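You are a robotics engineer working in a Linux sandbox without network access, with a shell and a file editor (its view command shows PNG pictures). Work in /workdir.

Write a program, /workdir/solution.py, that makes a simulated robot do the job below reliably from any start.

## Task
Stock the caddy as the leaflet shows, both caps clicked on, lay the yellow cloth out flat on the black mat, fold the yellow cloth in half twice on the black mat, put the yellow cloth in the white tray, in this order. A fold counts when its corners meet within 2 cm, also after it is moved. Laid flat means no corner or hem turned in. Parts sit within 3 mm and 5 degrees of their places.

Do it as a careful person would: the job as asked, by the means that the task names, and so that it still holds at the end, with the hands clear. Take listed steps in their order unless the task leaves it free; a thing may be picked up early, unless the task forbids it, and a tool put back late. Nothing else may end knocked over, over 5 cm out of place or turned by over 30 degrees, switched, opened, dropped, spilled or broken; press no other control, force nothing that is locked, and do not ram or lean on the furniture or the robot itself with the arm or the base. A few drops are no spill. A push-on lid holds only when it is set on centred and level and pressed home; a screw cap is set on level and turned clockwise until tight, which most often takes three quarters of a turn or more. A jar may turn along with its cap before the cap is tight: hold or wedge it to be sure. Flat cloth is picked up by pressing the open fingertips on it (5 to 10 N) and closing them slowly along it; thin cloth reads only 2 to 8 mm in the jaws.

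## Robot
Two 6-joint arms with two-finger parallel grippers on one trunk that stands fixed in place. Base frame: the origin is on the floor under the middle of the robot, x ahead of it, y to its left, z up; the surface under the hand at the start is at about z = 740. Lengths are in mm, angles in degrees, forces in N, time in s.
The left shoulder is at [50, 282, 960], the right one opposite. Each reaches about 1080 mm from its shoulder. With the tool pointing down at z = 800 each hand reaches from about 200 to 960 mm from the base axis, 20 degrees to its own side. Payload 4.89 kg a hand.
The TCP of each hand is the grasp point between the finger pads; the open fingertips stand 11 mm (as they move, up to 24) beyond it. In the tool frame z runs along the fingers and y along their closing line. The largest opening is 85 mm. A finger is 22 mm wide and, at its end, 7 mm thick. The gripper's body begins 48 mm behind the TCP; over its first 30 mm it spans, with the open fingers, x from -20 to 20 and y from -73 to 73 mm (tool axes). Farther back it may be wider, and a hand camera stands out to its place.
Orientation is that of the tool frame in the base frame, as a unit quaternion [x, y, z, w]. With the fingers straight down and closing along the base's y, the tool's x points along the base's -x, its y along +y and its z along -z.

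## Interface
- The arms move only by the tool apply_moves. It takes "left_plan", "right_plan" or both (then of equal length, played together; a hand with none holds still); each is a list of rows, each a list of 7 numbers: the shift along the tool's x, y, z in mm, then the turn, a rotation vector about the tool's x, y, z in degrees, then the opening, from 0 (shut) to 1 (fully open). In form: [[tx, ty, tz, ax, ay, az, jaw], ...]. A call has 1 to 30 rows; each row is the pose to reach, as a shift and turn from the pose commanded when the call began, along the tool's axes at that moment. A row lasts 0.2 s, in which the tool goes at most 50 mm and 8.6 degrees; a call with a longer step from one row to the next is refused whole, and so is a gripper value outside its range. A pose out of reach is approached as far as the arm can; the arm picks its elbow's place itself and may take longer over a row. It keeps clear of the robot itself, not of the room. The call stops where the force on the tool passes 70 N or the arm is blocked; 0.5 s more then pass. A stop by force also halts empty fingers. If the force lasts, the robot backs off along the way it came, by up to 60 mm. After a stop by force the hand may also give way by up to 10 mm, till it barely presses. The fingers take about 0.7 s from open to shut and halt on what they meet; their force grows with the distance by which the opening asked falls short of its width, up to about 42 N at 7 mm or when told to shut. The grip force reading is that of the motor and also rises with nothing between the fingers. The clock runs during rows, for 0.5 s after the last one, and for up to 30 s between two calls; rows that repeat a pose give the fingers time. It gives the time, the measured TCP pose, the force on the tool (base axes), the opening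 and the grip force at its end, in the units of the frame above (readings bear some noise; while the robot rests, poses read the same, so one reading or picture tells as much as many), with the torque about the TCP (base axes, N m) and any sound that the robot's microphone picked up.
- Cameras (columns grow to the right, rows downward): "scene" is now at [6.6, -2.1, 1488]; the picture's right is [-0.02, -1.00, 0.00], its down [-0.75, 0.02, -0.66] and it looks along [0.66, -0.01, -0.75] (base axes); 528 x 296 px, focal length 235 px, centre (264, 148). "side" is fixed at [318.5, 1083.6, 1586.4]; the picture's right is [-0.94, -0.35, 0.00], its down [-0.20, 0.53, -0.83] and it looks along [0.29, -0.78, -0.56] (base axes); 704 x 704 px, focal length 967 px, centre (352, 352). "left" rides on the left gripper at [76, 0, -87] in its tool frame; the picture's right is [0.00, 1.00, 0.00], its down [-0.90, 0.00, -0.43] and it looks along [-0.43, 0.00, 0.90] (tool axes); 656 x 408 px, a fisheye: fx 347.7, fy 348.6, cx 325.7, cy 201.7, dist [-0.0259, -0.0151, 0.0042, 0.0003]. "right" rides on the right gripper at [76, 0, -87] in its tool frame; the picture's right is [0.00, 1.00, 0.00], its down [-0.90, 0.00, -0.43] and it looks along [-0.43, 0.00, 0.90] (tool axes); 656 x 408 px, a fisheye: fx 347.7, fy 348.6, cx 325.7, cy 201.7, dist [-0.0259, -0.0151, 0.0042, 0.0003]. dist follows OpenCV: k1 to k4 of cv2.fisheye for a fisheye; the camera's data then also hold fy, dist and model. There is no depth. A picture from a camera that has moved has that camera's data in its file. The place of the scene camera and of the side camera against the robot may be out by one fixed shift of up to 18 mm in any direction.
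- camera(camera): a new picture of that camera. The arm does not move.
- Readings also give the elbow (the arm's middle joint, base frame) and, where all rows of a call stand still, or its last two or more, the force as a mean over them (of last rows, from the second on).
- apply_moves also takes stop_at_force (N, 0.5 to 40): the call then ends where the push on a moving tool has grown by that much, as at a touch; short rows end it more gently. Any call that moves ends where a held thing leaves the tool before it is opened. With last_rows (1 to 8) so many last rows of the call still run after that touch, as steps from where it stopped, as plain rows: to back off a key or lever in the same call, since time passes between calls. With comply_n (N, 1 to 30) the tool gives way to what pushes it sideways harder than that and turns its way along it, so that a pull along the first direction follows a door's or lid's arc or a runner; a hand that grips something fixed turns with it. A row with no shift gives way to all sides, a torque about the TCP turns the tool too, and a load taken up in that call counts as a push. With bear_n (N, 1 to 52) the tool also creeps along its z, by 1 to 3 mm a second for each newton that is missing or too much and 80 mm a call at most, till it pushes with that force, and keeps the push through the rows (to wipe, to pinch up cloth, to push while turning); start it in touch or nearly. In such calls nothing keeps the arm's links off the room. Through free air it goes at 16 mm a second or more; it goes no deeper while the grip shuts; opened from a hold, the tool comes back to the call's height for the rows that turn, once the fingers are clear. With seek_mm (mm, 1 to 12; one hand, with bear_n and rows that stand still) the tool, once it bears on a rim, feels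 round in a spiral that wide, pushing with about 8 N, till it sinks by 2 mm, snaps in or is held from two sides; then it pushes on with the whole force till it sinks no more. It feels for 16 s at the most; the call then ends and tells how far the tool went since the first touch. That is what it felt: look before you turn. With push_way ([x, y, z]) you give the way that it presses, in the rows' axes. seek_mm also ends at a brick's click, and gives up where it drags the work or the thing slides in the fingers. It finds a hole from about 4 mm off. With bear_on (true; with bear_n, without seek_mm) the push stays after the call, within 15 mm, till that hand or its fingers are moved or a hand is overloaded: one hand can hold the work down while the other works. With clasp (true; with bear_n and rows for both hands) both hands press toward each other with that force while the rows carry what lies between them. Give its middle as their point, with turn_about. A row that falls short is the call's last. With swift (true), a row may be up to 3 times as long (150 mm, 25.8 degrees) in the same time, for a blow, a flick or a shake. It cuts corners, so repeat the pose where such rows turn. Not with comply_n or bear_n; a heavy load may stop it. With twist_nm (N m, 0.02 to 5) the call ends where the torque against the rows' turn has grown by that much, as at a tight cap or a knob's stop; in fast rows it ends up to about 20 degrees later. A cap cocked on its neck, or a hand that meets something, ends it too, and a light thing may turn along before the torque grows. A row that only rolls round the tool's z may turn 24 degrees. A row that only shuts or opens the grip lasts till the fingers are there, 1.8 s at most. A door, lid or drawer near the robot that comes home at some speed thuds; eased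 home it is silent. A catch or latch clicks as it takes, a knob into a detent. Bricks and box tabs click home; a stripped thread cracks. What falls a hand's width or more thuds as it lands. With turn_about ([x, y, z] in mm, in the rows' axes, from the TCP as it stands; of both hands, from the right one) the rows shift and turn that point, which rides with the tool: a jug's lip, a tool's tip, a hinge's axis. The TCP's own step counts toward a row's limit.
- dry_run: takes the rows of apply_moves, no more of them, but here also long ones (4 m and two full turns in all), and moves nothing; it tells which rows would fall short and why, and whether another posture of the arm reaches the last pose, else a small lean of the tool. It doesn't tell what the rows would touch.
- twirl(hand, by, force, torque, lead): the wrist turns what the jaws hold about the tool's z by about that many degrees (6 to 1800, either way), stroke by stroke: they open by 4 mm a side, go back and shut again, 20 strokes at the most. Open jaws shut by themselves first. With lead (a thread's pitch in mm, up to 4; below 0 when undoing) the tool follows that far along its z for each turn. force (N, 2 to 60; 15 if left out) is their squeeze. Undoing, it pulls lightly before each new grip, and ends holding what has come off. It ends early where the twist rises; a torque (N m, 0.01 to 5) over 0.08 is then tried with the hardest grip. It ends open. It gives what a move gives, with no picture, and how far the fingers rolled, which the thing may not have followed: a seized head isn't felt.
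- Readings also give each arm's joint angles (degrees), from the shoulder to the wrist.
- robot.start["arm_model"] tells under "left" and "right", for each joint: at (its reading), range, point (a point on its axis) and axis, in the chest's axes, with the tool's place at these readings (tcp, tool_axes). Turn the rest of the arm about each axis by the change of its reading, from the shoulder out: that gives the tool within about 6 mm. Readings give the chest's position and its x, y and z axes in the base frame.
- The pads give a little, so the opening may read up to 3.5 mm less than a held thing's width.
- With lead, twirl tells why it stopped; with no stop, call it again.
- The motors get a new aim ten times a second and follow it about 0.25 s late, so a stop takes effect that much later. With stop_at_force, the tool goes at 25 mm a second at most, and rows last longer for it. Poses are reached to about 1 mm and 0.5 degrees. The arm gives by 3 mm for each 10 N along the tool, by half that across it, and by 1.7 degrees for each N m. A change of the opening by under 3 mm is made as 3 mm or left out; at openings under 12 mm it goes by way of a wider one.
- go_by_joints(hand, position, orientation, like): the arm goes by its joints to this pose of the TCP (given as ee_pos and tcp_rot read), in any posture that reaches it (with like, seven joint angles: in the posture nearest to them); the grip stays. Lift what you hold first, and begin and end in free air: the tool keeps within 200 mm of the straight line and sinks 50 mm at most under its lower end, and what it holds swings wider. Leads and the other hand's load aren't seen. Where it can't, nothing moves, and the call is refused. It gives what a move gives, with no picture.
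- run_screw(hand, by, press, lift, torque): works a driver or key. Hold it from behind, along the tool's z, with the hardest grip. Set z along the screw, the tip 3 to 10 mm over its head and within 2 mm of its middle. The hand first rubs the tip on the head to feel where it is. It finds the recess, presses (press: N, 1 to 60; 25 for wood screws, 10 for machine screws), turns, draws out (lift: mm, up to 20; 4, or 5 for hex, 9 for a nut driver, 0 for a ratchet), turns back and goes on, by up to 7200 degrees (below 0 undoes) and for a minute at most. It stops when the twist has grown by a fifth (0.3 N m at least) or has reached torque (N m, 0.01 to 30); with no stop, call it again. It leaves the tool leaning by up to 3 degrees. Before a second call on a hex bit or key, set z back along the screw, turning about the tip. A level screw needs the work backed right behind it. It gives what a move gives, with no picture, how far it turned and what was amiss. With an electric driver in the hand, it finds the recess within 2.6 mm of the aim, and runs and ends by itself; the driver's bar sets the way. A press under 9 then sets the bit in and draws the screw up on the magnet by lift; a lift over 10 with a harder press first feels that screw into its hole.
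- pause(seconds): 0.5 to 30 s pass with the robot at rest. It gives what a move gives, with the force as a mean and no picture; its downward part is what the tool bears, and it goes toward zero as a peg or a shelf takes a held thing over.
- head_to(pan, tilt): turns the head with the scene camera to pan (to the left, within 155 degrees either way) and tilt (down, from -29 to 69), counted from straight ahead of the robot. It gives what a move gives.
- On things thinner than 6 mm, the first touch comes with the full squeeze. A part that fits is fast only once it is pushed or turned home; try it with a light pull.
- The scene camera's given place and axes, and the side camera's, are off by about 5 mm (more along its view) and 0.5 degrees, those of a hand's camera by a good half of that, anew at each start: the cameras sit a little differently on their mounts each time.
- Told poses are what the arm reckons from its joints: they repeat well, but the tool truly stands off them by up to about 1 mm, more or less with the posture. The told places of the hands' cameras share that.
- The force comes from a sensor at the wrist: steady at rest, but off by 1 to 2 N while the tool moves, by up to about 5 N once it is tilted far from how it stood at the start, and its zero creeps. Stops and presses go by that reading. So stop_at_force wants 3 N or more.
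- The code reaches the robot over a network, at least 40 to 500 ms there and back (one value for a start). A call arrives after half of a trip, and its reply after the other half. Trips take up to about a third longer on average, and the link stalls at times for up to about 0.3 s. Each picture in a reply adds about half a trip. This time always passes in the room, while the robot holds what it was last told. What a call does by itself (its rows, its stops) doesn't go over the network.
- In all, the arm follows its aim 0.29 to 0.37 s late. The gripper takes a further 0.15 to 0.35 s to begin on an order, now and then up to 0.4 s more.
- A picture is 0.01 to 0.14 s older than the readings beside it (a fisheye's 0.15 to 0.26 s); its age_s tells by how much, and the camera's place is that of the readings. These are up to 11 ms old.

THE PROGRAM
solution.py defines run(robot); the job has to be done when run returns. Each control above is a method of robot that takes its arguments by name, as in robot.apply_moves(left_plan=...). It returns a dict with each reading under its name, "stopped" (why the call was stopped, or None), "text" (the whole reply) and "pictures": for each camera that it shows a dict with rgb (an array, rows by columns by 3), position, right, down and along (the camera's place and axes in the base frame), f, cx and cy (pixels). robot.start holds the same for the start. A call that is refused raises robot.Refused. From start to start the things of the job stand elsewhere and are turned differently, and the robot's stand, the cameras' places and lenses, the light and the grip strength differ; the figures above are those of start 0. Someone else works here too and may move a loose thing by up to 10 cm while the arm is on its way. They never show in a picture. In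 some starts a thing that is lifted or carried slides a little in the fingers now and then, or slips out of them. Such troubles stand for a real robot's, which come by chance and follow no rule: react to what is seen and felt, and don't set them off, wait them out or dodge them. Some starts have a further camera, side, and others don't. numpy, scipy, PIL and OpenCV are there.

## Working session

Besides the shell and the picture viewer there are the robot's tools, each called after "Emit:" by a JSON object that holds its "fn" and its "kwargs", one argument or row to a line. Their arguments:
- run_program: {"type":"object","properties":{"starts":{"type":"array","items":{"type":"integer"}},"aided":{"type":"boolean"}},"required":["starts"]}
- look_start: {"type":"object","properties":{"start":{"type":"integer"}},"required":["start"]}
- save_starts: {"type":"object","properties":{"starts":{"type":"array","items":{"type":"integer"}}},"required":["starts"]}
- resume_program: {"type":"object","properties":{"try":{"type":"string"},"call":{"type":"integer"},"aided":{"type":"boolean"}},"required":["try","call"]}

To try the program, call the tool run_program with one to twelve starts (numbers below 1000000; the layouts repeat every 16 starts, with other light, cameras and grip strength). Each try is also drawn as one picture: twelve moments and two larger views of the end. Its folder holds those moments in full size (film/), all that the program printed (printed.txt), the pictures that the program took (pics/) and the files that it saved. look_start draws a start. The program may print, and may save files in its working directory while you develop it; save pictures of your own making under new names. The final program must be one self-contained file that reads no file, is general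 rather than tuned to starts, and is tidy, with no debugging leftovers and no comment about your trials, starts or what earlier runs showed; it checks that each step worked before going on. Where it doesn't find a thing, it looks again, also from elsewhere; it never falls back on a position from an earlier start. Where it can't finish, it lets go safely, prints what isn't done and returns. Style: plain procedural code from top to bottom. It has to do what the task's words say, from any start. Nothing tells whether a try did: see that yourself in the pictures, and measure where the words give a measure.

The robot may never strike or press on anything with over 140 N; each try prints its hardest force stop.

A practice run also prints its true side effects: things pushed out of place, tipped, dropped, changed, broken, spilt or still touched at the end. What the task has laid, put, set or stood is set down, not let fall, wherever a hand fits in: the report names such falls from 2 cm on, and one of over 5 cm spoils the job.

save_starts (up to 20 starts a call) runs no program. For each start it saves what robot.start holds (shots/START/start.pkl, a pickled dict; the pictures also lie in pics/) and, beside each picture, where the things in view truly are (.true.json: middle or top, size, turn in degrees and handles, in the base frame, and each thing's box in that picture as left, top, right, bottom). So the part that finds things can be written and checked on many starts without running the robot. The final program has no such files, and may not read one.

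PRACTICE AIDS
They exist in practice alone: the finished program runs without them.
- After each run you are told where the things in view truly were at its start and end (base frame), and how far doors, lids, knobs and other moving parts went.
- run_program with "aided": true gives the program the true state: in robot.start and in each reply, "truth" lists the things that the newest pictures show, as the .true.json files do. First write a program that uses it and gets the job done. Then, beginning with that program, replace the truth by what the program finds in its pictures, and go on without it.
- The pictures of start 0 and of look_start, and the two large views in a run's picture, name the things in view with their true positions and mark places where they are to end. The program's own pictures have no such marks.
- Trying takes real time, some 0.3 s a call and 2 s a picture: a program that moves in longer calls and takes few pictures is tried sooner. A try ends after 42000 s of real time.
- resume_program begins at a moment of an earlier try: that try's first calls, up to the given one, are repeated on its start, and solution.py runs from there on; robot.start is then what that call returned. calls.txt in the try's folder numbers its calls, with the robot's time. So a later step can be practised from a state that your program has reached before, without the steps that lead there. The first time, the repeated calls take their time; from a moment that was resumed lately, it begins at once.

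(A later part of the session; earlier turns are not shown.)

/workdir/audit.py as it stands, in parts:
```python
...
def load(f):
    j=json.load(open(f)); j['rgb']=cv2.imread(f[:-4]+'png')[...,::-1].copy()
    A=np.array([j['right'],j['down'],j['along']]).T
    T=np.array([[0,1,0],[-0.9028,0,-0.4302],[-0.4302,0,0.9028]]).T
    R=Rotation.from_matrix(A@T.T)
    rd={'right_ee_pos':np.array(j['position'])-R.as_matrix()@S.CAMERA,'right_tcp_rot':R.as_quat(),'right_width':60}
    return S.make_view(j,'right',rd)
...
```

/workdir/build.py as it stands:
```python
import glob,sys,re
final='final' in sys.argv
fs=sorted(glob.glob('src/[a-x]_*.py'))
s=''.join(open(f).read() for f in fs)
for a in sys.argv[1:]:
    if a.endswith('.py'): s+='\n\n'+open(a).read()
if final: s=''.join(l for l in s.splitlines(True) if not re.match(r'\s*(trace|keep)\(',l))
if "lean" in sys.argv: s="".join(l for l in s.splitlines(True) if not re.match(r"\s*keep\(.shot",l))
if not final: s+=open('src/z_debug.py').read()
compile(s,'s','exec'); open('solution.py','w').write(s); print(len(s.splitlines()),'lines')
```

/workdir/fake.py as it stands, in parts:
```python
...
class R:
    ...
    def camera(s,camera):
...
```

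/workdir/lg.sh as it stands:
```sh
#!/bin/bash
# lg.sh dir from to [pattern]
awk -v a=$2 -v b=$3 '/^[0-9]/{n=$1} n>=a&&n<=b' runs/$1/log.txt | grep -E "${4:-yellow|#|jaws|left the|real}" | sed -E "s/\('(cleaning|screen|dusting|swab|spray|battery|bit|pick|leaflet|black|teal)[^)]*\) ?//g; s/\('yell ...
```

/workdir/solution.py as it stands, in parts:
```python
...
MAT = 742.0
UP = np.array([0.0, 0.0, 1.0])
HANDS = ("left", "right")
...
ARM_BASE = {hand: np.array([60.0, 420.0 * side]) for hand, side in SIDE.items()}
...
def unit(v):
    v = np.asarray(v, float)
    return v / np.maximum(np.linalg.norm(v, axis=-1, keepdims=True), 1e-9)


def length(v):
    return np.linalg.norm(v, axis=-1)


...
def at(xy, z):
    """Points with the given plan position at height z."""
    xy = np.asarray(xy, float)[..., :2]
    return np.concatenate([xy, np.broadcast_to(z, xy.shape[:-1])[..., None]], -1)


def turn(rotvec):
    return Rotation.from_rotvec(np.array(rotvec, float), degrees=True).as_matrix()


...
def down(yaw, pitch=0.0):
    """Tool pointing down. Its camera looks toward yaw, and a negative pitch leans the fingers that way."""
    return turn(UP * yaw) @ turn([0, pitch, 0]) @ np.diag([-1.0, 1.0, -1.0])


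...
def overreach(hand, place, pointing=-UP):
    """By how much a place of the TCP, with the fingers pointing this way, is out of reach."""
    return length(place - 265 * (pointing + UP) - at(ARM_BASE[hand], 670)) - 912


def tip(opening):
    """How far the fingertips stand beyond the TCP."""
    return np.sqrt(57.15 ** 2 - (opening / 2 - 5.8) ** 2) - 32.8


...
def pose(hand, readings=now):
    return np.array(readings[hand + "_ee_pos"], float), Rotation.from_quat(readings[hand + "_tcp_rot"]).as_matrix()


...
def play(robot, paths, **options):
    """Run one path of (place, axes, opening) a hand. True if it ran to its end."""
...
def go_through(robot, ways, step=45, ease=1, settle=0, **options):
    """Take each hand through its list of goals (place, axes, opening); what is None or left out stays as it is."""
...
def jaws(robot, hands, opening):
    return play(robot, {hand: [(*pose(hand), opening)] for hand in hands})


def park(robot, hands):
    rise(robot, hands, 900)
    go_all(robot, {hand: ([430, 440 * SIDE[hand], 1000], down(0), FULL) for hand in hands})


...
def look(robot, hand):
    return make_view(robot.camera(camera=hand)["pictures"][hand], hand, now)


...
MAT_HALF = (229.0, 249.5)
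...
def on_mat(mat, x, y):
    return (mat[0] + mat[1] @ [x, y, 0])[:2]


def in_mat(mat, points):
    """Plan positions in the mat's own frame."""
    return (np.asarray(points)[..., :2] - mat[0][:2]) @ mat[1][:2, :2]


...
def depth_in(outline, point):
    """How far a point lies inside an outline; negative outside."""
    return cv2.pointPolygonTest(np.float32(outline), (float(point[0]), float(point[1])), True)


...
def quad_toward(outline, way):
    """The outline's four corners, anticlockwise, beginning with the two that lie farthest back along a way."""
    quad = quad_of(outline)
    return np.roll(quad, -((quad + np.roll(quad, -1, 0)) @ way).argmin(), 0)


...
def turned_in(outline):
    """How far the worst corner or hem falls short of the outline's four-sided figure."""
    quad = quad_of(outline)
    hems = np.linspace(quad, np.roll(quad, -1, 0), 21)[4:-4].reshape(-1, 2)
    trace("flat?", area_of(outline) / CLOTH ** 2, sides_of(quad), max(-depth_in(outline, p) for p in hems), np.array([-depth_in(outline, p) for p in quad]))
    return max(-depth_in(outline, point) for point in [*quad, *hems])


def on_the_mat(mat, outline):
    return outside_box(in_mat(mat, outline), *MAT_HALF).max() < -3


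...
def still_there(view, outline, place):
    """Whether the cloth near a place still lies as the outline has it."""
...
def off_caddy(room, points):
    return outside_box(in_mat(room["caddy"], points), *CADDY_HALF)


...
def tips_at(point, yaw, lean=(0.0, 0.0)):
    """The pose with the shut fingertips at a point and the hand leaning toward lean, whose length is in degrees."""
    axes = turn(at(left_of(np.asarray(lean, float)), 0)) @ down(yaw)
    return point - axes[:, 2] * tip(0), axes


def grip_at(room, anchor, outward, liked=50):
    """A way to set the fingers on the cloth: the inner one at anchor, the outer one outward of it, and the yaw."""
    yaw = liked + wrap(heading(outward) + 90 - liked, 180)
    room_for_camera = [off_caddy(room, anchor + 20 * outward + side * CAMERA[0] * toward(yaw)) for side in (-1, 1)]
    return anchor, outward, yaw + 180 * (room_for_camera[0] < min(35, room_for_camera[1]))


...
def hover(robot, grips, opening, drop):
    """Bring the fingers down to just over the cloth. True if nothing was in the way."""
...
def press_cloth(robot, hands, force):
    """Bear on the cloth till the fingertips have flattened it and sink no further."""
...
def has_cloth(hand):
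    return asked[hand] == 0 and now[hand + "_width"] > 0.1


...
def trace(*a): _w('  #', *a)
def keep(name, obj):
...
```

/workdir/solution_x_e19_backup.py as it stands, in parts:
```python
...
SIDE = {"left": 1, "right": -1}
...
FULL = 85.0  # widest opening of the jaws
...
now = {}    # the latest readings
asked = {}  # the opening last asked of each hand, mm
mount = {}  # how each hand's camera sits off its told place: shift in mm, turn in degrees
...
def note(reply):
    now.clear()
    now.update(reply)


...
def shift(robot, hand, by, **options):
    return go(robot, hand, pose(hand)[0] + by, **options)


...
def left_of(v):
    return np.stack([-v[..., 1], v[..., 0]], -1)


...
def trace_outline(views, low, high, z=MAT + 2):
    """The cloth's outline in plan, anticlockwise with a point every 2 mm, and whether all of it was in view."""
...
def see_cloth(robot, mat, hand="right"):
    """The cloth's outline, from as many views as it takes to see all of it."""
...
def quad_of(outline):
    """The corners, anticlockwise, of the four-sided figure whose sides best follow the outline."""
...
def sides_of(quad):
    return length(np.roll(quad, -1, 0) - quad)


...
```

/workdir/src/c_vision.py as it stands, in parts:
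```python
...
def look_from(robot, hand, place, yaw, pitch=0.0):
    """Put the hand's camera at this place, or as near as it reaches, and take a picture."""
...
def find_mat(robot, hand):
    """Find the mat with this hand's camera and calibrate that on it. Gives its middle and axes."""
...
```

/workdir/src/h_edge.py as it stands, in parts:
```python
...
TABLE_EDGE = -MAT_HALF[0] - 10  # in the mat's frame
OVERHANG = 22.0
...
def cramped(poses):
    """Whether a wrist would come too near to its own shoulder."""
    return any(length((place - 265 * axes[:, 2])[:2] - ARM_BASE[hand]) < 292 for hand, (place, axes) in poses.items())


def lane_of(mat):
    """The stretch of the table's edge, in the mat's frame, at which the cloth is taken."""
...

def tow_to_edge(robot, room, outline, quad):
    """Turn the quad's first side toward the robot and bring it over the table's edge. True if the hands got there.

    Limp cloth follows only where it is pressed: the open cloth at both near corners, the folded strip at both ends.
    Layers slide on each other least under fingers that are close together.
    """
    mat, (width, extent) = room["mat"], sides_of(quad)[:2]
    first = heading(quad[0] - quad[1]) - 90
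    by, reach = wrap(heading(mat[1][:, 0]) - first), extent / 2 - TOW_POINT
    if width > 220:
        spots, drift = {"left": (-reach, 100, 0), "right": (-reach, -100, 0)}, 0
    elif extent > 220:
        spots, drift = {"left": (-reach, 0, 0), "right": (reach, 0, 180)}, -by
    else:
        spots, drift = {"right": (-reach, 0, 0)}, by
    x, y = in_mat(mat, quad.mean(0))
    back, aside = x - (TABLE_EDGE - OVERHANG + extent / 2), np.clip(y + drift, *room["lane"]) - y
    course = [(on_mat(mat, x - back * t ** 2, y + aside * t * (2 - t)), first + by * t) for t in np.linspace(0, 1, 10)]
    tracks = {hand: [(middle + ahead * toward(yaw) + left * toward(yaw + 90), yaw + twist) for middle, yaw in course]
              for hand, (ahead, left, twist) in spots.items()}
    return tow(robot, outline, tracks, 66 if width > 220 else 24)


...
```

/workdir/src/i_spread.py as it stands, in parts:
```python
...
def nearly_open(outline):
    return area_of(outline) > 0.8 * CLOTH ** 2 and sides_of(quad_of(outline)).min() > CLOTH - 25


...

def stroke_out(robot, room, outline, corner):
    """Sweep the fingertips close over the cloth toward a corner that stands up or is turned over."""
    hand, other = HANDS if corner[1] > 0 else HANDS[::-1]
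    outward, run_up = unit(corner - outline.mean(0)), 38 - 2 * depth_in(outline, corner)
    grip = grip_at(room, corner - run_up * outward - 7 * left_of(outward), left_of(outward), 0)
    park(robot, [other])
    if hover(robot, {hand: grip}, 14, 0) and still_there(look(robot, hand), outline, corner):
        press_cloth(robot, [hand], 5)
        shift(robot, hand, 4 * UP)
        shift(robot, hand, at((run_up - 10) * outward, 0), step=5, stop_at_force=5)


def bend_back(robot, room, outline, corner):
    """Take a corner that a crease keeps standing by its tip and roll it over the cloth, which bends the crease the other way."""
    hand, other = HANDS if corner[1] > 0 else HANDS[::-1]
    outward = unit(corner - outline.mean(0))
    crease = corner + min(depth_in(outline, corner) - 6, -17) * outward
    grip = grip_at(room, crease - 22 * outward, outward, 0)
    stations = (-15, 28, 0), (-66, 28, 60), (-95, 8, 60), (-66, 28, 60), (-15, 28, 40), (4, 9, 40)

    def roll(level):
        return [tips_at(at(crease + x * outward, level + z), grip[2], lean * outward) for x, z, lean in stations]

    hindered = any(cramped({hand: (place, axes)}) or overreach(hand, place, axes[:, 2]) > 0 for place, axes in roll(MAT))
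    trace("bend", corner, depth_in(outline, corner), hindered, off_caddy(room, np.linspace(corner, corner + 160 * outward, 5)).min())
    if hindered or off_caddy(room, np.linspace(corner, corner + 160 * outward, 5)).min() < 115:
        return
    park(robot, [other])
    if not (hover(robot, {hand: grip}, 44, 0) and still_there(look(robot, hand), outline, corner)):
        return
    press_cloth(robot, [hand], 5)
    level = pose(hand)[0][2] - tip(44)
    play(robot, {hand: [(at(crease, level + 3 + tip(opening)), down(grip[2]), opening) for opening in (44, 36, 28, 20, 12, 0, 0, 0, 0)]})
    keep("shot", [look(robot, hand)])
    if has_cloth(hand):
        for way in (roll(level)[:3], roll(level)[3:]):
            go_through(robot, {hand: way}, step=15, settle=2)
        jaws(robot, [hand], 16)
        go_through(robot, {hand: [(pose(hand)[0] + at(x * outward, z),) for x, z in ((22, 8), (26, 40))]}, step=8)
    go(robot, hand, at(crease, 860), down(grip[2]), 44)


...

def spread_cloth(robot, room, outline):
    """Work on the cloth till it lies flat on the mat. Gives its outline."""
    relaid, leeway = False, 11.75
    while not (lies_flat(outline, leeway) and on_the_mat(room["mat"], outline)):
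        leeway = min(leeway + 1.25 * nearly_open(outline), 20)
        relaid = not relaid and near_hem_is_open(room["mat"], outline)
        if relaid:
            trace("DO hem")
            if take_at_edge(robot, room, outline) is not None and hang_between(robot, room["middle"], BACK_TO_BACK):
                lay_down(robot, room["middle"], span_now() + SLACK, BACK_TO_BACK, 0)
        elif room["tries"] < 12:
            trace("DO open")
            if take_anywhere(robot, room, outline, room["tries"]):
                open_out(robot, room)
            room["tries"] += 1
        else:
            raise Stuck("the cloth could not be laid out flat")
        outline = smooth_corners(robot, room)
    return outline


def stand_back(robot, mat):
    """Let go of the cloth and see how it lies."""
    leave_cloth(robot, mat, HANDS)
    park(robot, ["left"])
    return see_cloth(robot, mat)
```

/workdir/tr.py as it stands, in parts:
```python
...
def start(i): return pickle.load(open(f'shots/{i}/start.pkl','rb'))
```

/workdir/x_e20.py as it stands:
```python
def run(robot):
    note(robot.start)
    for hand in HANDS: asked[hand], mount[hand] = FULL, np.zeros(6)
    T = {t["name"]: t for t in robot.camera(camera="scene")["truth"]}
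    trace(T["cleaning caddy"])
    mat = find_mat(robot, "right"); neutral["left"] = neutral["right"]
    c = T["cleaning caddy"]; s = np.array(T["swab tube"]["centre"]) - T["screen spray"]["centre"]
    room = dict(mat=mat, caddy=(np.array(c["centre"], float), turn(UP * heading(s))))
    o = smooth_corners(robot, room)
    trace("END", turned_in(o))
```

View /workdir/runs/163_start311/film.png

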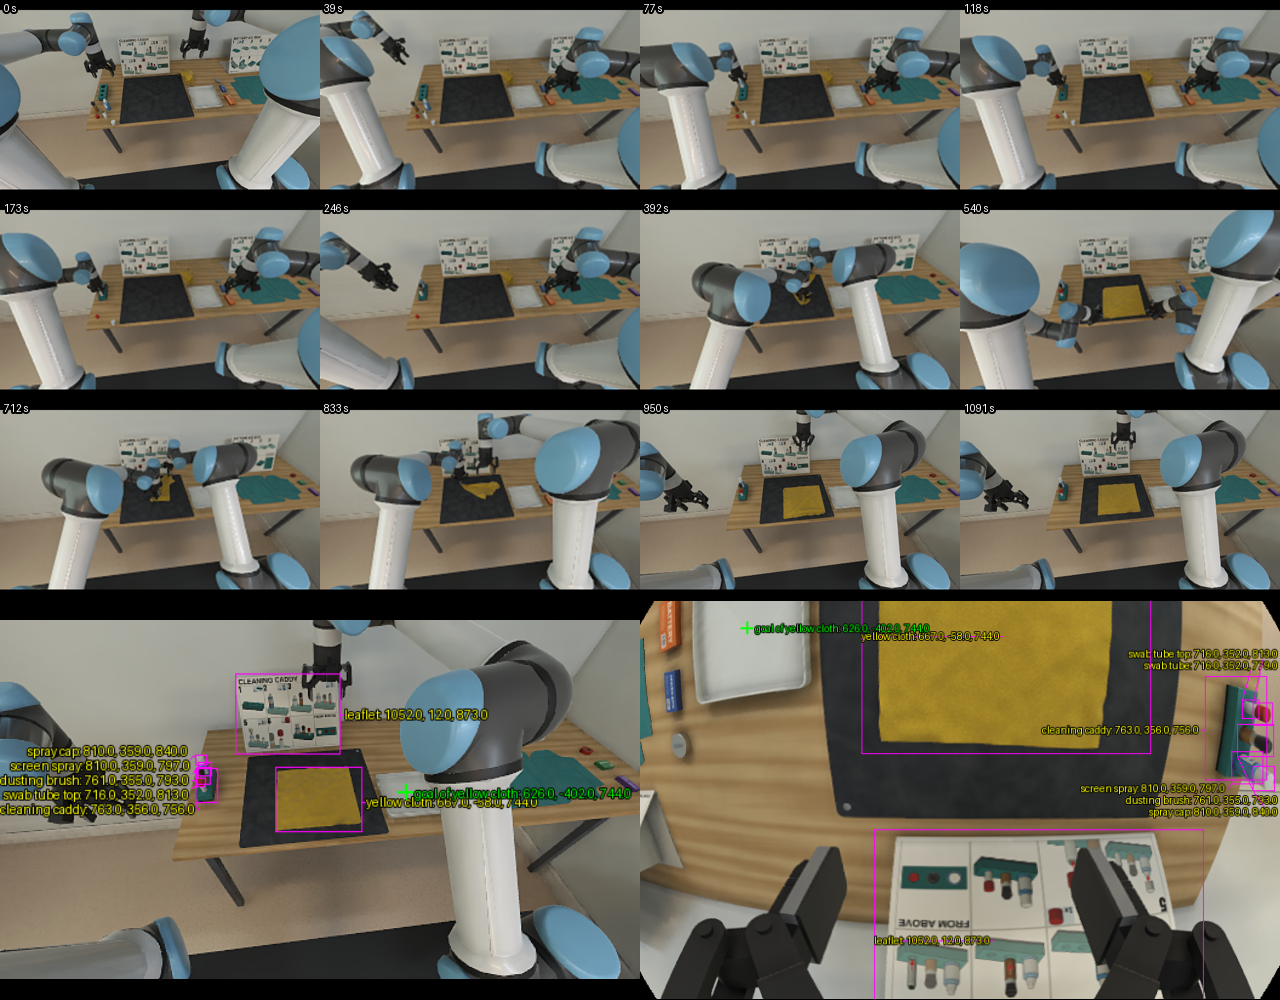

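```bash
cd /workdir && sed -n 60,87p src/a_head.py; python3 - <<'EOF'
import pickle
s=pickle.load(open('shots/0/start.pkl','rb'))
print([(j['at'],j['range']) for j in (s['arm_model']['left']['joints'] if 'joints' in s['arm_model']['left'] else [])] or s['arm_model']['left'].keys())
EOF
```

```text
def rotvec(matrix):
    return Rotation.from_matrix(matrix).as_rotvec(degrees=True)


def swing(a, b):
    """The shortest turn that takes direction a to direction b."""
    axis = np.cross(a, b)
    return turn(unit(axis) * np.degrees(np.arctan2(length(axis), np.dot(a, b))))


def down(yaw, pitch=0.0):
    """Tool pointing down. Its camera looks toward yaw, and a negative pitch leans the fingers that way."""
    return turn(UP * yaw) @ turn([0, pitch, 0]) @ np.diag([-1.0, 1.0, -1.0])


def middle_yaw(hand, place):
    """The yaw at which the wrist is in the middle of its range when the tool points down at this place."""
    out = np.asarray(place)[:2] - ARM_BASE[hand]
    return heading(out) + SIDE[hand] * np.degrees(np.arcsin(min(1, WRIST_OFFSET / length(out))))


def lean_and_yaw(hand, place, axes):
    lean = swing(-UP, axes[:, 2])
    middle = middle_yaw(hand, place)
    return np.r_[rotvec(lean), middle + wrap(heading(-(lean.T @ axes)[:, 0]) - middle)]


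dict_keys(['at', 'range', 'point', 'axis', 'slides', 'tcp', 'tool_axes'])
```

```bash
cd /workdir && python3 - <<'EOF'
p='src/i_spread.py'; s=open(p).read()
a=s.index('def bend_back'); b=s.index('def spread_cloth')
new='''def near_leaflet(mat, outline, corner):
    """Whether a hand that leans outward over this corner comes too near the leaflet, which stands behind the mat."""
    return in_mat(mat, corner + 170 * unit(corner - outline.mean(0)))[0] > MAT_HALF[0] + 10


def draw_nearer(robot, room, outline, corner):
    if near_leaflet(room["mat"], outline, corner):
        tow_to_edge(robot, room, outline, quad_toward(outline, room["mat"][1][:2, 0]), -35)


def bend_back(robot, room, outline, corner):
    """Take a corner that a crease keeps standing by its tip and roll it over the cloth, which bends the crease the other way."""
    hand, other = HANDS if corner[1] > 0 else HANDS[::-1]
    outward = unit(corner - outline.mean(0))
    crease = corner + min(depth_in(outline, corner) - 6, -17) * outward
    grip = grip_at(room, crease - 22 * outward, outward, 0)

    def roll(level):
        stations = (-15, 28, 0), (-66, 28, 60), (-95, 8, 60), (-66, 28, 60), (-15, 28, 40), (4, 9, 40)
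        return [tips_at(at(crease + x * outward, level + z), grip[2], lean * outward) for x, z, lean in stations]

    if (near_leaflet(room["mat"], outline, corner) or off_caddy(room, np.linspace(corner, corner + 120 * outward, 5)).min() < 115
            or any(cramped({hand: (place, axes)}) or overreach(hand, place, axes[:, 2]) > 0 for place, axes in roll(MAT))):
        trace("hindered", corner)
        return
    park(robot, [other])
    if not (hover(robot, {hand: grip}, 44, 0) and still_there(look(robot, hand), outline, corner)):
        return
    press_cloth(robot, [hand], 5)
    level = pose(hand)[0][2] - tip(44)
    play(robot, {hand: [(at(crease, level + 3 + tip(opening)), down(grip[2]), opening) for opening in (44, 36, 28, 20, 12, 0, 0, 0, 0)]})
    keep("shot", [look(robot, hand)])
    if has_cloth(hand):
        for way in (roll(level)[:3], roll(level)[3:]):
            go_through(robot, {hand: way}, step=15, settle=2)
        jaws(robot, [hand], 16)
        go_through(robot, {hand: [(pose(hand)[0] + at(x * outward, z),) for x, z in ((22, 8), (26, 40))]}, step=8)
    jaws(robot, [hand], 44)


def smooth_corners(robot, room):
    """Let go of the cloth and, if it lies nearly open, see to the corners that fall short. Gives its outline."""
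    mat = room["mat"]
    outline = stand_back(robot, mat)
    trace("short", turned_in(outline))
    for k in range(4):
        for remedy, least, most in ((stroke_out, 6, 40), (draw_nearer, 7, 16), (bend_back, 5, 16)):
            corner = quad_toward(outline, mat[1][:2, 0])[k]
            if nearly_open(outline) and on_the_mat(mat, outline) and least < -depth_in(outline, corner) < most:
                trace("stroke", remedy.__name__, k, corner)
                remedy(robot, room, outline, corner)
                outline = stand_back(robot, mat)
                trace("short", turned_in(outline))
    return outline


'''
s=s[:a]+new+s[b:]
s=s.replace("relaid, leeway = False, 11.75","relaid, leeway = False, 9.5").replace("leeway + 1.25 * nearly_open","leeway + 0.75 * nearly_open")
open(p,'w').write(s)
p='src/h_edge.py'; s=open(p).read()
s=s.replace("def tow_to_edge(robot, room, outline, quad):","def tow_to_edge(robot, room, outline, quad, overhang=OVERHANG):").replace("x - (TABLE_EDGE - OVERHANG + extent / 2)","x - (TABLE_EDGE - overhang + extent / 2)")
open(p,'w').write(s)
EOF
python3 build.py x_e20.py
cat > t39.py <<'EOF'
import glob,json,numpy as np
import solution as S
from solution import *
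for s in range(16):
    T={}
    for f in glob.glob('shots/%d/**/*.true.json'%s,recursive=True):
        j=json.load(open(f)); j=j if isinstance(j,list) else j.get('things',j)
        for t in j: T[t['name']]=t
    m=T['black mat']; c=T['cleaning caddy']
    if s==0: print(m,c)
    key=[k for k in m if 'turn' in k or 'yaw' in k][0]
    mat=(np.array(m.get('centre',m.get('top'))),turn(UP*(m[key]+90))); room=dict(mat=mat,caddy=(np.array(c['centre']),turn(UP*c[key])))
    lane=lane_of(mat); x0=np.clip(620-mat[0][0],-60,45); out=[]
    for x in (x0,-59):
      mid=on_mat(mat,x,lane[0]+20)
      for n,(a,b) in dict(nl=(-1,1),nr=(-1,-1),fr=(1,-1),fl=(1,1)).items():
        if x!=x0 and a<0: continue
        corner=on_mat(mat,x+a*147,lane[0]+20+b*147); o=unit(corner-mid); hand='left' if corner[1]>0 else 'right'; crease=corner-17*o
        P=[tips_at(at(crease+u*o,MAT+z),0,l*o) for u,z,l in ((-15, 28, 0), (-66, 28, 60), (-95, 8, 60), (-15, 28, 40), (4, 9, 40))]
        cr=min(length((p-265*A[:,2])[:2]-ARM_BASE[hand]) for p,A in P); ov=max(overreach(hand,p,A[:,2]) for p,A in P)
        oc=off_caddy(room,np.linspace(corner,corner+120*o,5)).min()
        out.append((n+hand[0].upper()+(' leaf' if near_leaflet(mat,mid[None],corner) else '')+(' cr%d'%cr if cr<292 else '')+(' ov%d'%ov if ov>0 else '')+(' cad%d'%oc if oc<115 else '')))
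    print(s,lane,out)
EOF
python3 t39.py
```

```text
1910 lines
{'name': 'black mat', 'top': [683.0, -21.0, 742.0], 'size': [490.0, 450.0], 'yaw': -91.0} {'name': 'cleaning caddy', 'centre': [786.0, 333.0, 756.0], 'size': [150.0, 56.0, 32.0], 'yaw': 168.0, 'tilt': 0, 'foot_top_z': [740.0, 772.0], 'box': [352, 209, 428, 318]}
0 (-70, 10) ['nlL', 'nrR', 'frR', 'flL', 'frR', 'flL']
1 (-70, 10) ['nlL', 'nrR', 'frR', 'flL cad84', 'frR', 'flL cad84']
2 (-70, 10) ['nlL', 'nrR', 'frR leaf', 'flL leaf cad91', 'frR', 'flL cad61']
3 (-70, 10) ['nlL', 'nrR', 'frR', 'flL cad83', 'frR', 'flL cad84']
4 (-70, 10) ['nlL', 'nrR', 'frR leaf', 'flL leaf', 'frR', 'flL']
5 (-70, 0) ['nlL', 'nrR', 'frR', 'flL', 'frR', 'flL cad114']
6 (-70, 10) ['nlL cad88', 'nrR cr268', 'frR leaf', 'flL leaf', 'frR', 'flL cad96']
7 (-70, 10) ['nlL', 'nrR', 'frR', 'flL', 'frR', 'flL']
8 (-70, 5) ['nlL', 'nrR', 'frR leaf', 'flL leaf cad67', 'frR', 'flL cad46']
9 (50, 130) ['nlL', 'nrR', 'frR leaf', 'flL leaf', 'frR', 'flL cad45']
10 (-70, 10) ['nlL', 'nrR', 'frR', 'flL', 'frR', 'flL']
11 (-70, 10) ['nlL', 'nrR', 'frR', 'flL', 'frR', 'flL']
12 (-70, 10) ['nlL', 'nrR', 'frR leaf', 'flL leaf', 'frR', 'flL']
13 (-55, 25) ['nlL', 'nrR', 'frR leaf', 'flL leaf', 'frR', 'flL']
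14 (-70, 10) ['nlL', 'nrR cr268', 'frR', 'flL cad60', 'frR', 'flL cad58']
15 (-70, 10) ['nlL', 'nrR', 'frR leaf', 'flL leaf', 'frR', 'flL']
```

```bash
cd /workdir && python3 - <<'EOF'
p='src/i_spread.py'; s=open(p).read()
s=s.replace("    grip = grip_at(room, crease - 22 * outward, outward, 0)\n","    grip = grip_at(room, crease - 22 * outward, outward, 45 + 45 * SIDE[hand])  # the camera faces away from the caddy\n")
s=s.replace("corner + 120 * outward, 5)).min() < 115","corner + 160 * outward, 9)).min() < 65")
s=s.replace("""            go_through(robot, {hand: way}, step=15, settle=2)
""","""            go_through(robot, {hand: way}, step=15, settle=2)
            trace("joints", now[hand + "_joint angles"])
            keep("shot", [robot.camera(camera="scene")])
""")
open(p,'w').write(s)
import pickle
print(pickle.load(open('shots/0/start.pkl','rb'))['arm_model']['left']['range'])
EOF
python3 build.py x_e20.py
```

```text
[[-170.0, 170.0], [-95.0, 112.0], [0.0, 0.0], [2.0, 164.0], [-66.0, 273.0], [-170.0, 170.0], [-175.0, 175.0]]
1912 lines
```

Emit:
{"fn": "resume_program", "kwargs": {
  "try": "127_start311",
  "call": 420,
  "aided": true
}}

```text
start 311: the program crashed; ended at 1050 s after 44 calls; force stops 0; side effects: none; picture: runs/164_start311/film.png
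truly, at the start (base frame, mm): cleaning caddy middle [762.0, 356.0, 756.0], turned -176.0 degrees; screen spray middle [602.0, 297.0, 792.0], turned -162.0 degrees; dusting brush middle [596.0, 376.0, 787.0], turned -50.0 degrees; swab tube middle [529.0, 302.0, 773.0], turned -17.0 degrees; spray cap middle [476.0, 247.0, 754.0], turned -140.0 degrees; swab tube top middle [539.0, 361.0, 750.0], turned 76.0 degrees; yellow cloth middle [883.0, -337.0, 763.0], its own corners [[873.0, -345.0, 741.0], [982.0, -318.0, 742.0], [879.0, -392.0, 774.0], [778.0, -367.0, 741.0]], 23% lying open; black mat top [697.0, -37.0, 742.0], turned -90.0 degrees; white tray top [626.0, -402.0, 744.0], turned -90.0 degrees; white tray middle [626.0, -402.0, 752.0], turned -90.0 degrees
truly, at the end (base frame, mm): cleaning caddy middle [763.0, 356.0, 756.0], turned -176.0 degrees; screen spray middle [810.0, 359.0, 797.0], turned -121.0 degrees; dusting brush middle [761.0, 355.0, 793.0], turned -50.0 degrees; swab tube middle [716.0, 352.0, 779.0], turned -17.0 degrees; spray cap middle [810.0, 359.0, 840.0], turned -133.0 degrees; swab tube top middle [716.0, 352.0, 813.0], turned 78.0 degrees; yellow cloth middle [676.0, -56.0, 744.0], its own corners [[820.0, -206.0, 743.0], [801.0, 71.0, 760.0], [535.0, 97.0, 743.0], [535.0, -188.0, 763.0]], 96% lying open; black mat top [697.0, -37.0, 742.0], turned -90.0 degrees; white tray top [626.0, -402.0, 744.0], turned -90.0 degrees; leaflet middle [1052.0, 12.0, 873.0], turned -90.0 degrees
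truly, parts that move: teal kit box right front ear turns from 90 (shut) to 0 (open) degrees: -0 at the start, -0 to -0 on the way, -0 at the end; teal kit box inner wall turns from 90 (shut) to 0 (open) degrees: -0 at the start, -0 to -0 on the way, -0 at the end
Traceback (most recent call last):
  File "solution.py", line 1911, in run
    _run(_Spy(robot))
    ~~~~^^^^^^^^^^^^^
  File "solution.py", line 1857, in run
    o = smooth_corners(robot, room)
  File "solution.py", line 1668, in smooth_corners
    remedy(robot, room, outline, corner)
    ~~~~~~^^^^^^^^^^^^^^^^^^^^^^^^^^^^^^
  File "solution.py", line 1623, in draw_nearer
    tow_to_edge(robot, room, outline, quad_toward(outline, room["mat"][1][:2, 0]), -35)
    ~~~~~~~~~~~^^^^^^^^^^^^^^^^^^^^^^^^^^^^^^^^^^^^^^^^^^^^^^^^^^^^^^^^^^^^^^^^^^^^^^^^
  File "solution.py", line 1309, in tow_to_edge
    back, aside = x - (TABLE_EDGE - overhang + extent / 2), np.clip(y + drift, *room["lane"]) - y
                                                                                ~~~~^^^^^^^^
KeyError: 'lane'
```

```bash
cd /workdir && ./lg.sh 164_start311 2 199 "#|bend_back/go_thr|/bend_back|stroke_out|real" | grep -v "still there\|# outline\|# mount\|# short"
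```

```text
  # mat right 0.76 [696.46 -38.04 742.  ] -0.22 1.00 [-1.59 -0.75 -3.74  0.    0.22  0.23] [0.06 0.01 4.11]
  # TRUE [[780,-244,743],[763,34,759],[487,55,745],[493,-222,762]] 0.97 762.00 CENTRE 635.71 -94.29 gaps [277,278,279,288,372,419]
  # flat? 1.00 [288.49 294.78 292.53 288.3 ] 3.41 [ 3.96  5.95 14.78  1.83]
  # stroke bend_back 2 [ 782.08 -245.72]
19 CAM right smooth_corners/bend_back 
22 smooth_corners/bend_back 9 t1008 31s r [769,-232,768] F[-1,0,0] w0.0 g4  
23 CAM right smooth_corners/bend_back [[781,-244,743],[765,30,759],[493,52,745],[499,-225,763]],0.96,763.0)
  # TRUE [[783,-247,743],[765,30,759],[493,52,745],[499,-225,763]] 0.96 763.00 CENTRE 639.46 -95.80 gaps [273,278,278,286,369,417]
  # flat? 0.99 [288.26 292.88 288.2  288.34] 1.51 [ 5.24  4.47 14.67  2.58]
  # stroke stroke_out 3 [783.46  44.59]
34 CAM left smooth_corners/stroke_out
35 stroke_out/press_cloth 9 t1032 5s l [735,-2,767] F[-1,0,6] w14.5 g0  
36 stroke_out/press_cloth 4 t1033 5s l [735,-2,767] F[-1,0,6] w14.5 g0  
  # TRUE [[820,-206,743],[801,71,760],[535,97,743],[535,-188,763]] 0.96 763.00 CENTRE 675.46 -54.54 gaps [268,278,286,286,371,416]
  # flat? 1.00 [294.26 287.7  282.96 296.65] 3.05 [10.03  4.81  8.59  3.88]
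  # stroke draw_nearer 3 [817.49  79.58]
```

```bash
cd /workdir && grep -n "def look_from" -A8 src/c_vision.py; grep -n "def shown" -A16 src/c_vision.py
cat > x_e21.py <<'EOF'
def run(robot):
    note(robot.start)
    for hand in HANDS: asked[hand], mount[hand] = FULL, np.zeros(6)
    park(robot, ["right"]); find_mat(robot, "left"); park(robot, ["left"])
    mat = find_mat(robot, "right")
    outline = see_cloth(robot, mat); park(robot, ["right"])
    for k, corner in enumerate(quad_toward(outline, mat[1][:2, 0])):
        hand, other = HANDS if k in (0, 3) else HANDS[::-1]
        park(robot, [other])
        for dy in (0, 150, 240):
            view = look_from(robot, hand, at(corner + [40, dy * SIDE[hand]], 1000), 0, 12)
            near, _ = trace_outline([view], corner - 110, corner + 110)
            end = min(quad_of(near), key=lambda p: length(p - corner))
            trace("REL", k, dy, view["position"] - at(corner, MAT), "local", -depth_in(near, end), "global", -depth_in(near, corner), "old", -depth_in(outline, corner), sides_of(quad_of(near)))
            keep("outline", ([view], near))
EOF
python3 build.py x_e21.py
```

```text
28:def look_from(robot, hand, place, yaw, pitch=0.0):
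29-    """Put the hand's camera at this place, or as near as it reaches, and take a picture."""
30-    axes = down(yaw, pitch)
31-    place = place - axes @ CAMERA
32-    while overreach(hand, place, axes[:, 2]) > 0:
33-        place = place + 10 * at(unit(ARM_BASE[hand] - place[:2]), 0)
34-    go(robot, hand, place, axes, settle=2)
35-    return look(robot, hand)
36-
112:def shown(view, points):
113-    return colour_at(view, "clear", points)
114-
115-
116-def edge_pixels(view, points, tangents):
117-    pixels = project(view, points)
118-    return pixels, unit(project(view, points + 0.1 * tangents) - pixels)[..., ::-1] * [1, -1]
119-
120-
121-def edge_support(view, points, tangents):
122-    """How clearly the picture has edges along these points, summed over their last axis."""
123-    pixels, normals = edge_pixels(view, points, tangents)
124-    across, along = (length(sample(view["relief"], pixels + 1.3 * d) - sample(view["relief"], pixels - 1.3 * d))
125-                     for d in (normals, normals[..., ::-1] * [1, -1]))
126-    return (np.tanh(np.maximum(across - 1.5 * along, 0) / 0.2) * shown(view, points)).sum(-1)
127-
128-
1917 lines
```

Emit:
{"fn": "resume_program", "kwargs": {
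  "try": "127_start311",
  "call": 420,
  "aided": true
}}

```text
start 311: the program ran to its end; ended at 1057 s after 53 calls; force stops 0; side effects: none; picture: runs/165_start311/film.png
truly, at the start (base frame, mm): cleaning caddy middle [762.0, 356.0, 756.0], turned -176.0 degrees; screen spray middle [602.0, 297.0, 792.0], turned -162.0 degrees; dusting brush middle [596.0, 376.0, 787.0], turned -50.0 degrees; swab tube middle [529.0, 302.0, 773.0], turned -17.0 degrees; spray cap middle [476.0, 247.0, 754.0], turned -140.0 degrees; swab tube top middle [539.0, 361.0, 750.0], turned 76.0 degrees; yellow cloth middle [883.0, -337.0, 763.0], its own corners [[873.0, -345.0, 741.0], [982.0, -318.0, 742.0], [879.0, -392.0, 774.0], [778.0, -367.0, 741.0]], 23% lying open; black mat top [697.0, -37.0, 742.0], turned -90.0 degrees; white tray top [626.0, -402.0, 744.0], turned -90.0 degrees; white tray middle [626.0, -402.0, 752.0], turned -90.0 degrees
truly, at the end (base frame, mm): cleaning caddy middle [763.0, 356.0, 756.0], turned -176.0 degrees; screen spray middle [810.0, 359.0, 797.0], turned -121.0 degrees; dusting brush middle [761.0, 355.0, 793.0], turned -50.0 degrees; swab tube middle [716.0, 352.0, 779.0], turned -17.0 degrees; spray cap middle [810.0, 359.0, 840.0], turned -133.0 degrees; swab tube top middle [716.0, 352.0, 813.0], turned 78.0 degrees; yellow cloth middle [636.0, -92.0, 744.0], its own corners [[780.0, -244.0, 743.0], [763.0, 34.0, 759.0], [487.0, 55.0, 745.0], [493.0, -222.0, 762.0]], 97% lying open; black mat top [697.0, -37.0, 742.0], turned -90.0 degrees; white tray top [626.0, -402.0, 744.0], turned -90.0 degrees; battery packet middle [576.0, -582.0, 748.0], turned 3.0 degrees; white tray middle [626.0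, -402.0, 752.0], turned -90.0 degrees; leaflet middle [1052.0, 12.0, 873.0], turned -90.0 degrees; bit packet middle [696.0, -582.0, 748.0], turned -4.0 degrees; teal kit box right front ear middle [542.0, -764.0, 741.0], turned to -0.0 degrees (shut 90.0, open 0.0); teal kit box inner wall middle [670.0, -706.0, 741.0], turned to -0.0 degrees (shut 90.0, open 0.0)
truly, parts that move: teal kit box right front ear turns from 90 (shut) to 0 (open) degrees: -0 at the start, -0 to -0 on the way, -0 at the end; teal kit box inner wall turns from 90 (shut) to 0 (open) degrees: -0 at the start, -0 to -0 on the way, -0 at the end; teal kit box wall top turns from 90 (shut) to 0 (open) degrees: -0 at the start, -0 to -0 on the way, -0 at the end; teal kit box left front ear turns from 90 (shut) to 0 (open) degrees: -0 at the start, -0 to -0 on the way, -0 at the end
```

Emit:
{"fn": "resume_program", "kwargs": {
  "try": "157_start1035",
  "call": 495,
  "aided": true
}}

```text
start 1035: the program ran to its end; ended at 1311 s after 53 calls; force stops 0; side effects: none; picture: runs/166_start1035/film.png
truly, at the start (base frame, mm): cleaning caddy middle [624.0, 347.0, 758.0], turned -39.0 degrees; screen spray middle [757.0, 410.0, 792.0], turned 102.0 degrees; dusting brush middle [837.0, 482.0, 787.0], turned 87.0 degrees; swab tube middle [496.0, 387.0, 773.0], turned -35.0 degrees; spray cap middle [579.0, 457.0, 754.0], turned 111.0 degrees; swab tube top middle [524.0, 451.0, 750.0], turned 31.0 degrees; yellow cloth middle [916.0, -341.0, 761.0], its own corners [[905.0, -341.0, 741.0], [1033.0, -357.0, 742.0], [865.0, -395.0, 768.0], [814.0, -316.0, 741.0]], 22% lying open; black mat top [692.0, 84.0, 742.0], turned -90.0 degrees; white tray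 top [624.0, -281.0, 744.0], turned -90.0 degrees; white tray middle [624.0, -281.0, 752.0], turned -90.0 degrees; bit packet middle [695.0, -461.0, 748.0], turned -4.0 degrees; battery packet middle [575.0, -462.0, 748.0], turned 3.0 degrees; pick tin middle [790.0, -460.0, 748.0], turned -90.0 degrees; teal kit box inner wall middle [671.0, -585.0, 741.0], turned to -0.0 degrees (shut 90.0, open 0.0); teal kit box wall top middle [671.0, -614.0, 741.0], turned to -0.0 degrees (shut 90.0, open 0.0)
truly, at the end (base frame, mm): cleaning caddy middle [624.0, 347.0, 758.0], turned -39.0 degrees; screen spray middle [588.0, 378.0, 798.0], turned 103.0 degrees; dusting brush middle [626.0, 347.0, 794.0], turned 87.0 degrees; swab tube middle [662.0, 318.0, 781.0], turned -36.0 degrees; spray cap middle [588.0, 379.0, 841.0], turned -58.0 degrees; swab tube top middle [662.0, 319.0, 815.0], turned -174.0 degrees; yellow cloth middle [622.0, 20.0, 744.0], its own corners [[771.0, -127.0, 743.0], [487.0, -118.0, 752.0], [471.0, 165.0, 746.0], [767.0, 169.0, 746.0]], 100% lying open; black mat top [692.0, 84.0, 742.0], turned -90.0 degrees; white tray top [624.0, -281.0, 744.0], turned -90.0 degrees; battery packet middle [575.0, -462.0, 748.0], turned 3.0 degrees; leaflet middle [1044.0, 153.0, 873.0], turned -92.0 degrees; teal kit box right front ear middle [544.0, -644.0, 741.0], turned to -0.0 degrees (shut 90.0, open 0.0); white tray middle [624.0, -281.0, 752.0], turned -90.0 degrees; bit packet middle [695.0, -461.0, 748.0], turned -4.0 degrees; teal kit box inner wall middle [671.0, -585.0, 741.0], turned to -0.0 degrees (shut 90.0, open 0.0); teal kit box wall top middle [671.0, -614.0, 741.0], turned to -0.0 degrees (shut 90.0, open 0.0)
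truly, parts that move: teal kit box inner wall turns from 90 (shut) to 0 (open) degrees: -0 at the start, -0 to -0 on the way, -0 at the end; teal kit box wall top turns from 90 (shut) to 0 (open) degrees: -0 at the start, -0 to -0 on the way, -0 at the end; teal kit box right front ear turns from 90 (shut) to 0 (open) degrees: -0 at the start, -0 to -0 on the way, -0 at the end; teal kit box front wall turns from 90 (shut) to 0 (open) degrees: -0 at the start, -0 to -0 on the way, -0 at the end; teal kit box left front ear turns from 90 (shut) to 0 (open) degrees: -0 at the start, -0 to -0 on the way, -0 at the end
```

```bash
cd /workdir && for d in 165_start311 166_start1035; do grep -m1 TRUE runs/$d/log.txt | cut -c1-100; grep REL runs/$d/log.txt | sed -E 's/(\.[0-9])[0-9]+/\1/g; s/ +/ /g'; done
```

```text
  # TRUE [[780, -244, 743], [763, 34, 759], [487, 55, 745], [493, -222, 762]] 0.97 762.00 CENTRE 635
 # REL 0 0 [ 40.1 2. 259.3 ] local 2.8 global 2.2 old 2.0 [109.8 106.0 107.3 111.0]
 # REL 0 150 [ 39.5 152. 257.3 ] local 2.0 global 2.7 old 2.0 [108.1 105.8 108. 110.5]
 # REL 0 240 [ 39.8 241.9 258.5 ] local 3.1 global 5.2 old 2.0 [ 83.2 109.5 111.6 110.0]
 # REL 1 0 [ 41.8 -1.2 257.4 ] local 8.6 global 5.9 old 2.9 [108.5 114.7 113.9 110.3]
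 # REL 1 150 [ 40.6 -152.1 257.8 ] local 12.3 global 10.1 old 2.9 [108.5 113.1 114.3 110.1]
 # REL 1 240 [ 41.2 -239.9 257.9 ] local 10.5 global 12.0 old 2.9 [109.2 107.0 115.1 110.2]
 # REL 2 0 [ 30.0 -2.3 258.3 ] local 3.2 global 4.6 old 5.2 [104.3 55.3 107.9 68.8]
 # REL 2 150 [ 41.1 -151.0 258.4 ] local 3.1 global 4.6 old 5.2 [105.8 65.8 108.1 98.2]
 # REL 2 240 [ 41.3 -240.6 258.6 ] local 2.9 global 4.9 old 5.2 [102.0 96.8 107.3 115.0]
 # REL 3 0 [-24.4 31.4 258.4 ] local 19.9 global 19.8 old 14.6 [111.1 109.5 110.6 109.5 ]
 # REL 3 150 [ 20.7 156.6 259.4 ] local 20.4 global 21.9 old 14.6 [113.7 116.0 108.4 89.1]
 # REL 3 240 [ 39.8 241.0 258.1 ] local 18.1 global 22.0 old 14.6 [112.1 115.2 108.4 94.2]
  # TRUE [[771, -127, 743], [487, -118, 752], [471, 165, 746], [767, 169, 746]] 1.00 752.00 CENTRE 6
 # REL 0 0 [ 40.4 2.0 258.9 ] local 0.3 global 1.5 old 1.7 [109.1 108. 111.5 108.0]
 # REL 0 150 [ 39.4 152.0 257.9 ] local 1.0 global 2.6 old 1.7 [107.7 105.8 112.2 109.3]
 # REL 0 240 [ 39.3 241.2 258.9 ] local 1.7 global 4.4 old 1.7 [106.9 105. 113.3 108.5]
 # REL 1 0 [ 40.9 -1.3 256.9 ] local 12.8 global 10.7 old 8.4 [111.4 109.8 105.8 109.4]
 # REL 1 150 [ 40.2 -150.7 257.7 ] local 13.6 global 10.9 old 8.4 [112.2 109.7 105.6 109.5 ]
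 # REL 1 240 [ 41.8 -241.3 258.3 ] local 14.9 global 12.0 old 8.4 [112.6 101.9 105.7 111.3]
 # REL 2 0 [ 13.6 -11.8 257.5 ] local 0.0 global 2.2 old 2.4 [110.1 71.0 109.5 85.8]
 # REL 2 150 [ 40.4 -150.6 257.8 ] local 0.5 global 2.3 old 2.4 [113.3 60.9 109.5 90.9 ]
 # REL 2 240 [ 40.6 -241.1 258.2 ] local -0.0 global 2.6 old 2.4 [113.1 84.8 109.4 112.4]
 # REL 3 0 [ 20.9 7.5 256.5 ] local 2.3 global 2.6 old 2.0 [110.9 77.6 111.3 64.0]
 # REL 3 150 [ 39.3 151.9 257.5 ] local 2.6 global 3.2 old 2.0 [115.3 96. 111.0 61.8]
 # REL 3 240 [ 39.4 241.4 258.2 ] local 3.1 global 3.9 old 2.0 [113.8 117.1 111.0 90.3]
```

```bash
cd /workdir && python3 - <<'EOF'
p='src/i_spread.py'; s=open(p).read()
a=s.index('def stroke_out'); b=s.index('def spread_cloth')
new='''def shortfall(robot, hand, corner):
    """How far a corner falls short, seen from close beside it. From there a tip that stands up looks short too."""
    view = look_from(robot, hand, at(corner + [10, 150 * SIDE[hand]], 1000), 0, 12)
    part, _ = trace_outline([view], corner - 110, corner + 110)
    trace("shortfall", hand, corner, part is not None and -depth_in(part, min(quad_of(part), key=lambda point: length(point - corner))))
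    return 0 if part is None else -depth_in(part, min(quad_of(part), key=lambda point: length(point - corner)))


def feel_cloth(robot, hand, outline, grip, opening):
    """Set the fingertips lightly on the cloth. True if they got there and it still lies as the outline has it."""
    if not (hover(robot, {hand: grip}, opening, 0) and still_there(look(robot, hand), outline, grip[0])):
        return False
    press_cloth(robot, [hand], 5)
    return True


def stroke_out(robot, room, hand, outline, corner):
    """If a corner may be turned over, sweep the fingertips close over the cloth toward it."""
    outward, short = unit(corner - outline.mean(0)), -depth_in(outline, corner)
    grip = grip_at(room, corner - (38 + 2 * short) * outward - 7 * left_of(outward), left_of(outward), 0)
    if short > 11 and feel_cloth(robot, hand, outline, grip, 14):
        shift(robot, hand, 5 * UP)
        shift(robot, hand, at((28 + 2 * short) * outward, 0), step=5, stop_at_force=5)


def near_leaflet(mat, outline, corner):
    """Whether a hand that leans outward over this corner comes too near the leaflet, which stands behind the mat."""
    return in_mat(mat, corner + 170 * unit(corner - outline.mean(0)))[0] > MAT_HALF[0] + 10


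def draw_nearer(robot, room, hand, outline, corner):
    """If a corner lies too near the leaflet, slide the cloth to the near side of the mat."""
    if near_leaflet(room["mat"], outline, corner):
        tow_to_edge(robot, room, outline, quad_toward(outline, room["mat"][1][:2, 0]), -35)


def bend_back(robot, room, hand, outline, corner):
    """Take a corner that a crease keeps standing by its tip and roll it over the cloth, which bends the crease the other way."""
    outward, short = unit(corner - outline.mean(0)), -depth_in(outline, corner)
    crease = corner - max(short + 6, 17) * outward
    grip = grip_at(room, crease - 22 * outward, outward, 45 + 45 * SIDE[hand])  # the camera keeps away from the caddy

    def roll(level):
        stations = (-15, 28, 0), (-66, 28, 60), (-95, 8, 60), (-66, 28, 60), (-15, 28, 40), (4, 9, 40)
        return [tips_at(at(crease + x * outward, level + z), grip[2], lean * outward) for x, z, lean in stations]

    hindered = (near_leaflet(room["mat"], outline, corner) or off_caddy(room, np.linspace(corner, corner + 160 * outward, 9)).min() < 65
                or any(cramped({hand: (place, axes)}) or overreach(hand, place, axes[:, 2]) > 0 for place, axes in roll(MAT)))
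    trace("hindered", hindered, short)
    if short > 17 or hindered or not feel_cloth(robot, hand, outline, grip, 44):
        return
    level = pose(hand)[0][2] - tip(44)
    play(robot, {hand: [(at(crease, level + 4 + tip(opening)), down(grip[2]), opening) for opening in (44, 36, 28, 20, 12, 0, 0, 0, 0)]})
    keep("shot", [look(robot, hand)])
    if has_cloth(hand):
        for way in (roll(level)[:3], roll(level)[3:]):
            go_through(robot, {hand: way}, step=15, settle=2)
            trace("joints", now[hand + "_joint angles"])
            keep("shot", [robot.camera(camera="scene")])
        jaws(robot, [hand], 16)
        go_through(robot, {hand: [(pose(hand)[0] + at(x * outward, z),) for x, z in ((22, 8), (26, 40))]}, step=8)
    else:
        jaws(robot, [hand], 16)


def smooth_corners(robot, room):
    """Let go of the cloth and, if it lies nearly open, see to the corners that fall short. Gives its outline."""
    mat = room["mat"]
    outline = stand_back(robot, mat)
    trace("short", turned_in(outline))
    for k, (hand, other) in enumerate((HANDS, HANDS[::-1], HANDS[::-1], HANDS)):
        for remedy in (stroke_out, draw_nearer, bend_back):
            corner = quad_toward(outline, mat[1][:2, 0])[k]
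            if not (nearly_open(outline) and on_the_mat(mat, corner)):
                break
            park(robot, [other])
            if not 7 < shortfall(robot, hand, corner) < 45:
                break
            trace("stroke", remedy.__name__, k, corner)
            remedy(robot, room, hand, outline, corner)
            outline = stand_back(robot, mat)
            trace("short", turned_in(outline))
    park(robot, ["left"])
    return outline


'''
open(p,'w').write(s[:a]+new+s[b:])
open('x_e20.py','w').write('''def run(robot):
    note(robot.start)
    for hand in HANDS: asked[hand], mount[hand] = FULL, np.zeros(6)
    T = {t["name"]: t for t in robot.camera(camera="scene")["truth"]}
    park(robot, ["right"]); find_mat(robot, "left"); park(robot, ["left"])
    mat = find_mat(robot, "right")
    c = T["cleaning caddy"]
    room = dict(mat=mat, lane=lane_of(mat), caddy=(np.array(c["centre"], float), turn(UP * c["yaw"])))
    o = smooth_corners(robot, room)
    trace("END", turned_in(o))
''')
EOF
python3 build.py x_e20.py
cat > sm.sh <<'EOF'
#!/bin/bash
./lg.sh $1 ${2:-2} ${3:-9999} "# (TRUE|flat|shortfall|stroke|hindered|joints|DO|END)|bend_back/go_through 1|s/bend_back [0-9]|s/stroke_out|real" | sed -E 's/ CENTRE.*//; s/(\.[0-9])[0-9]+/\1/g; s/ +/ /g'
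EOF
chmod +x sm.sh
```

```text
1928 lines
```

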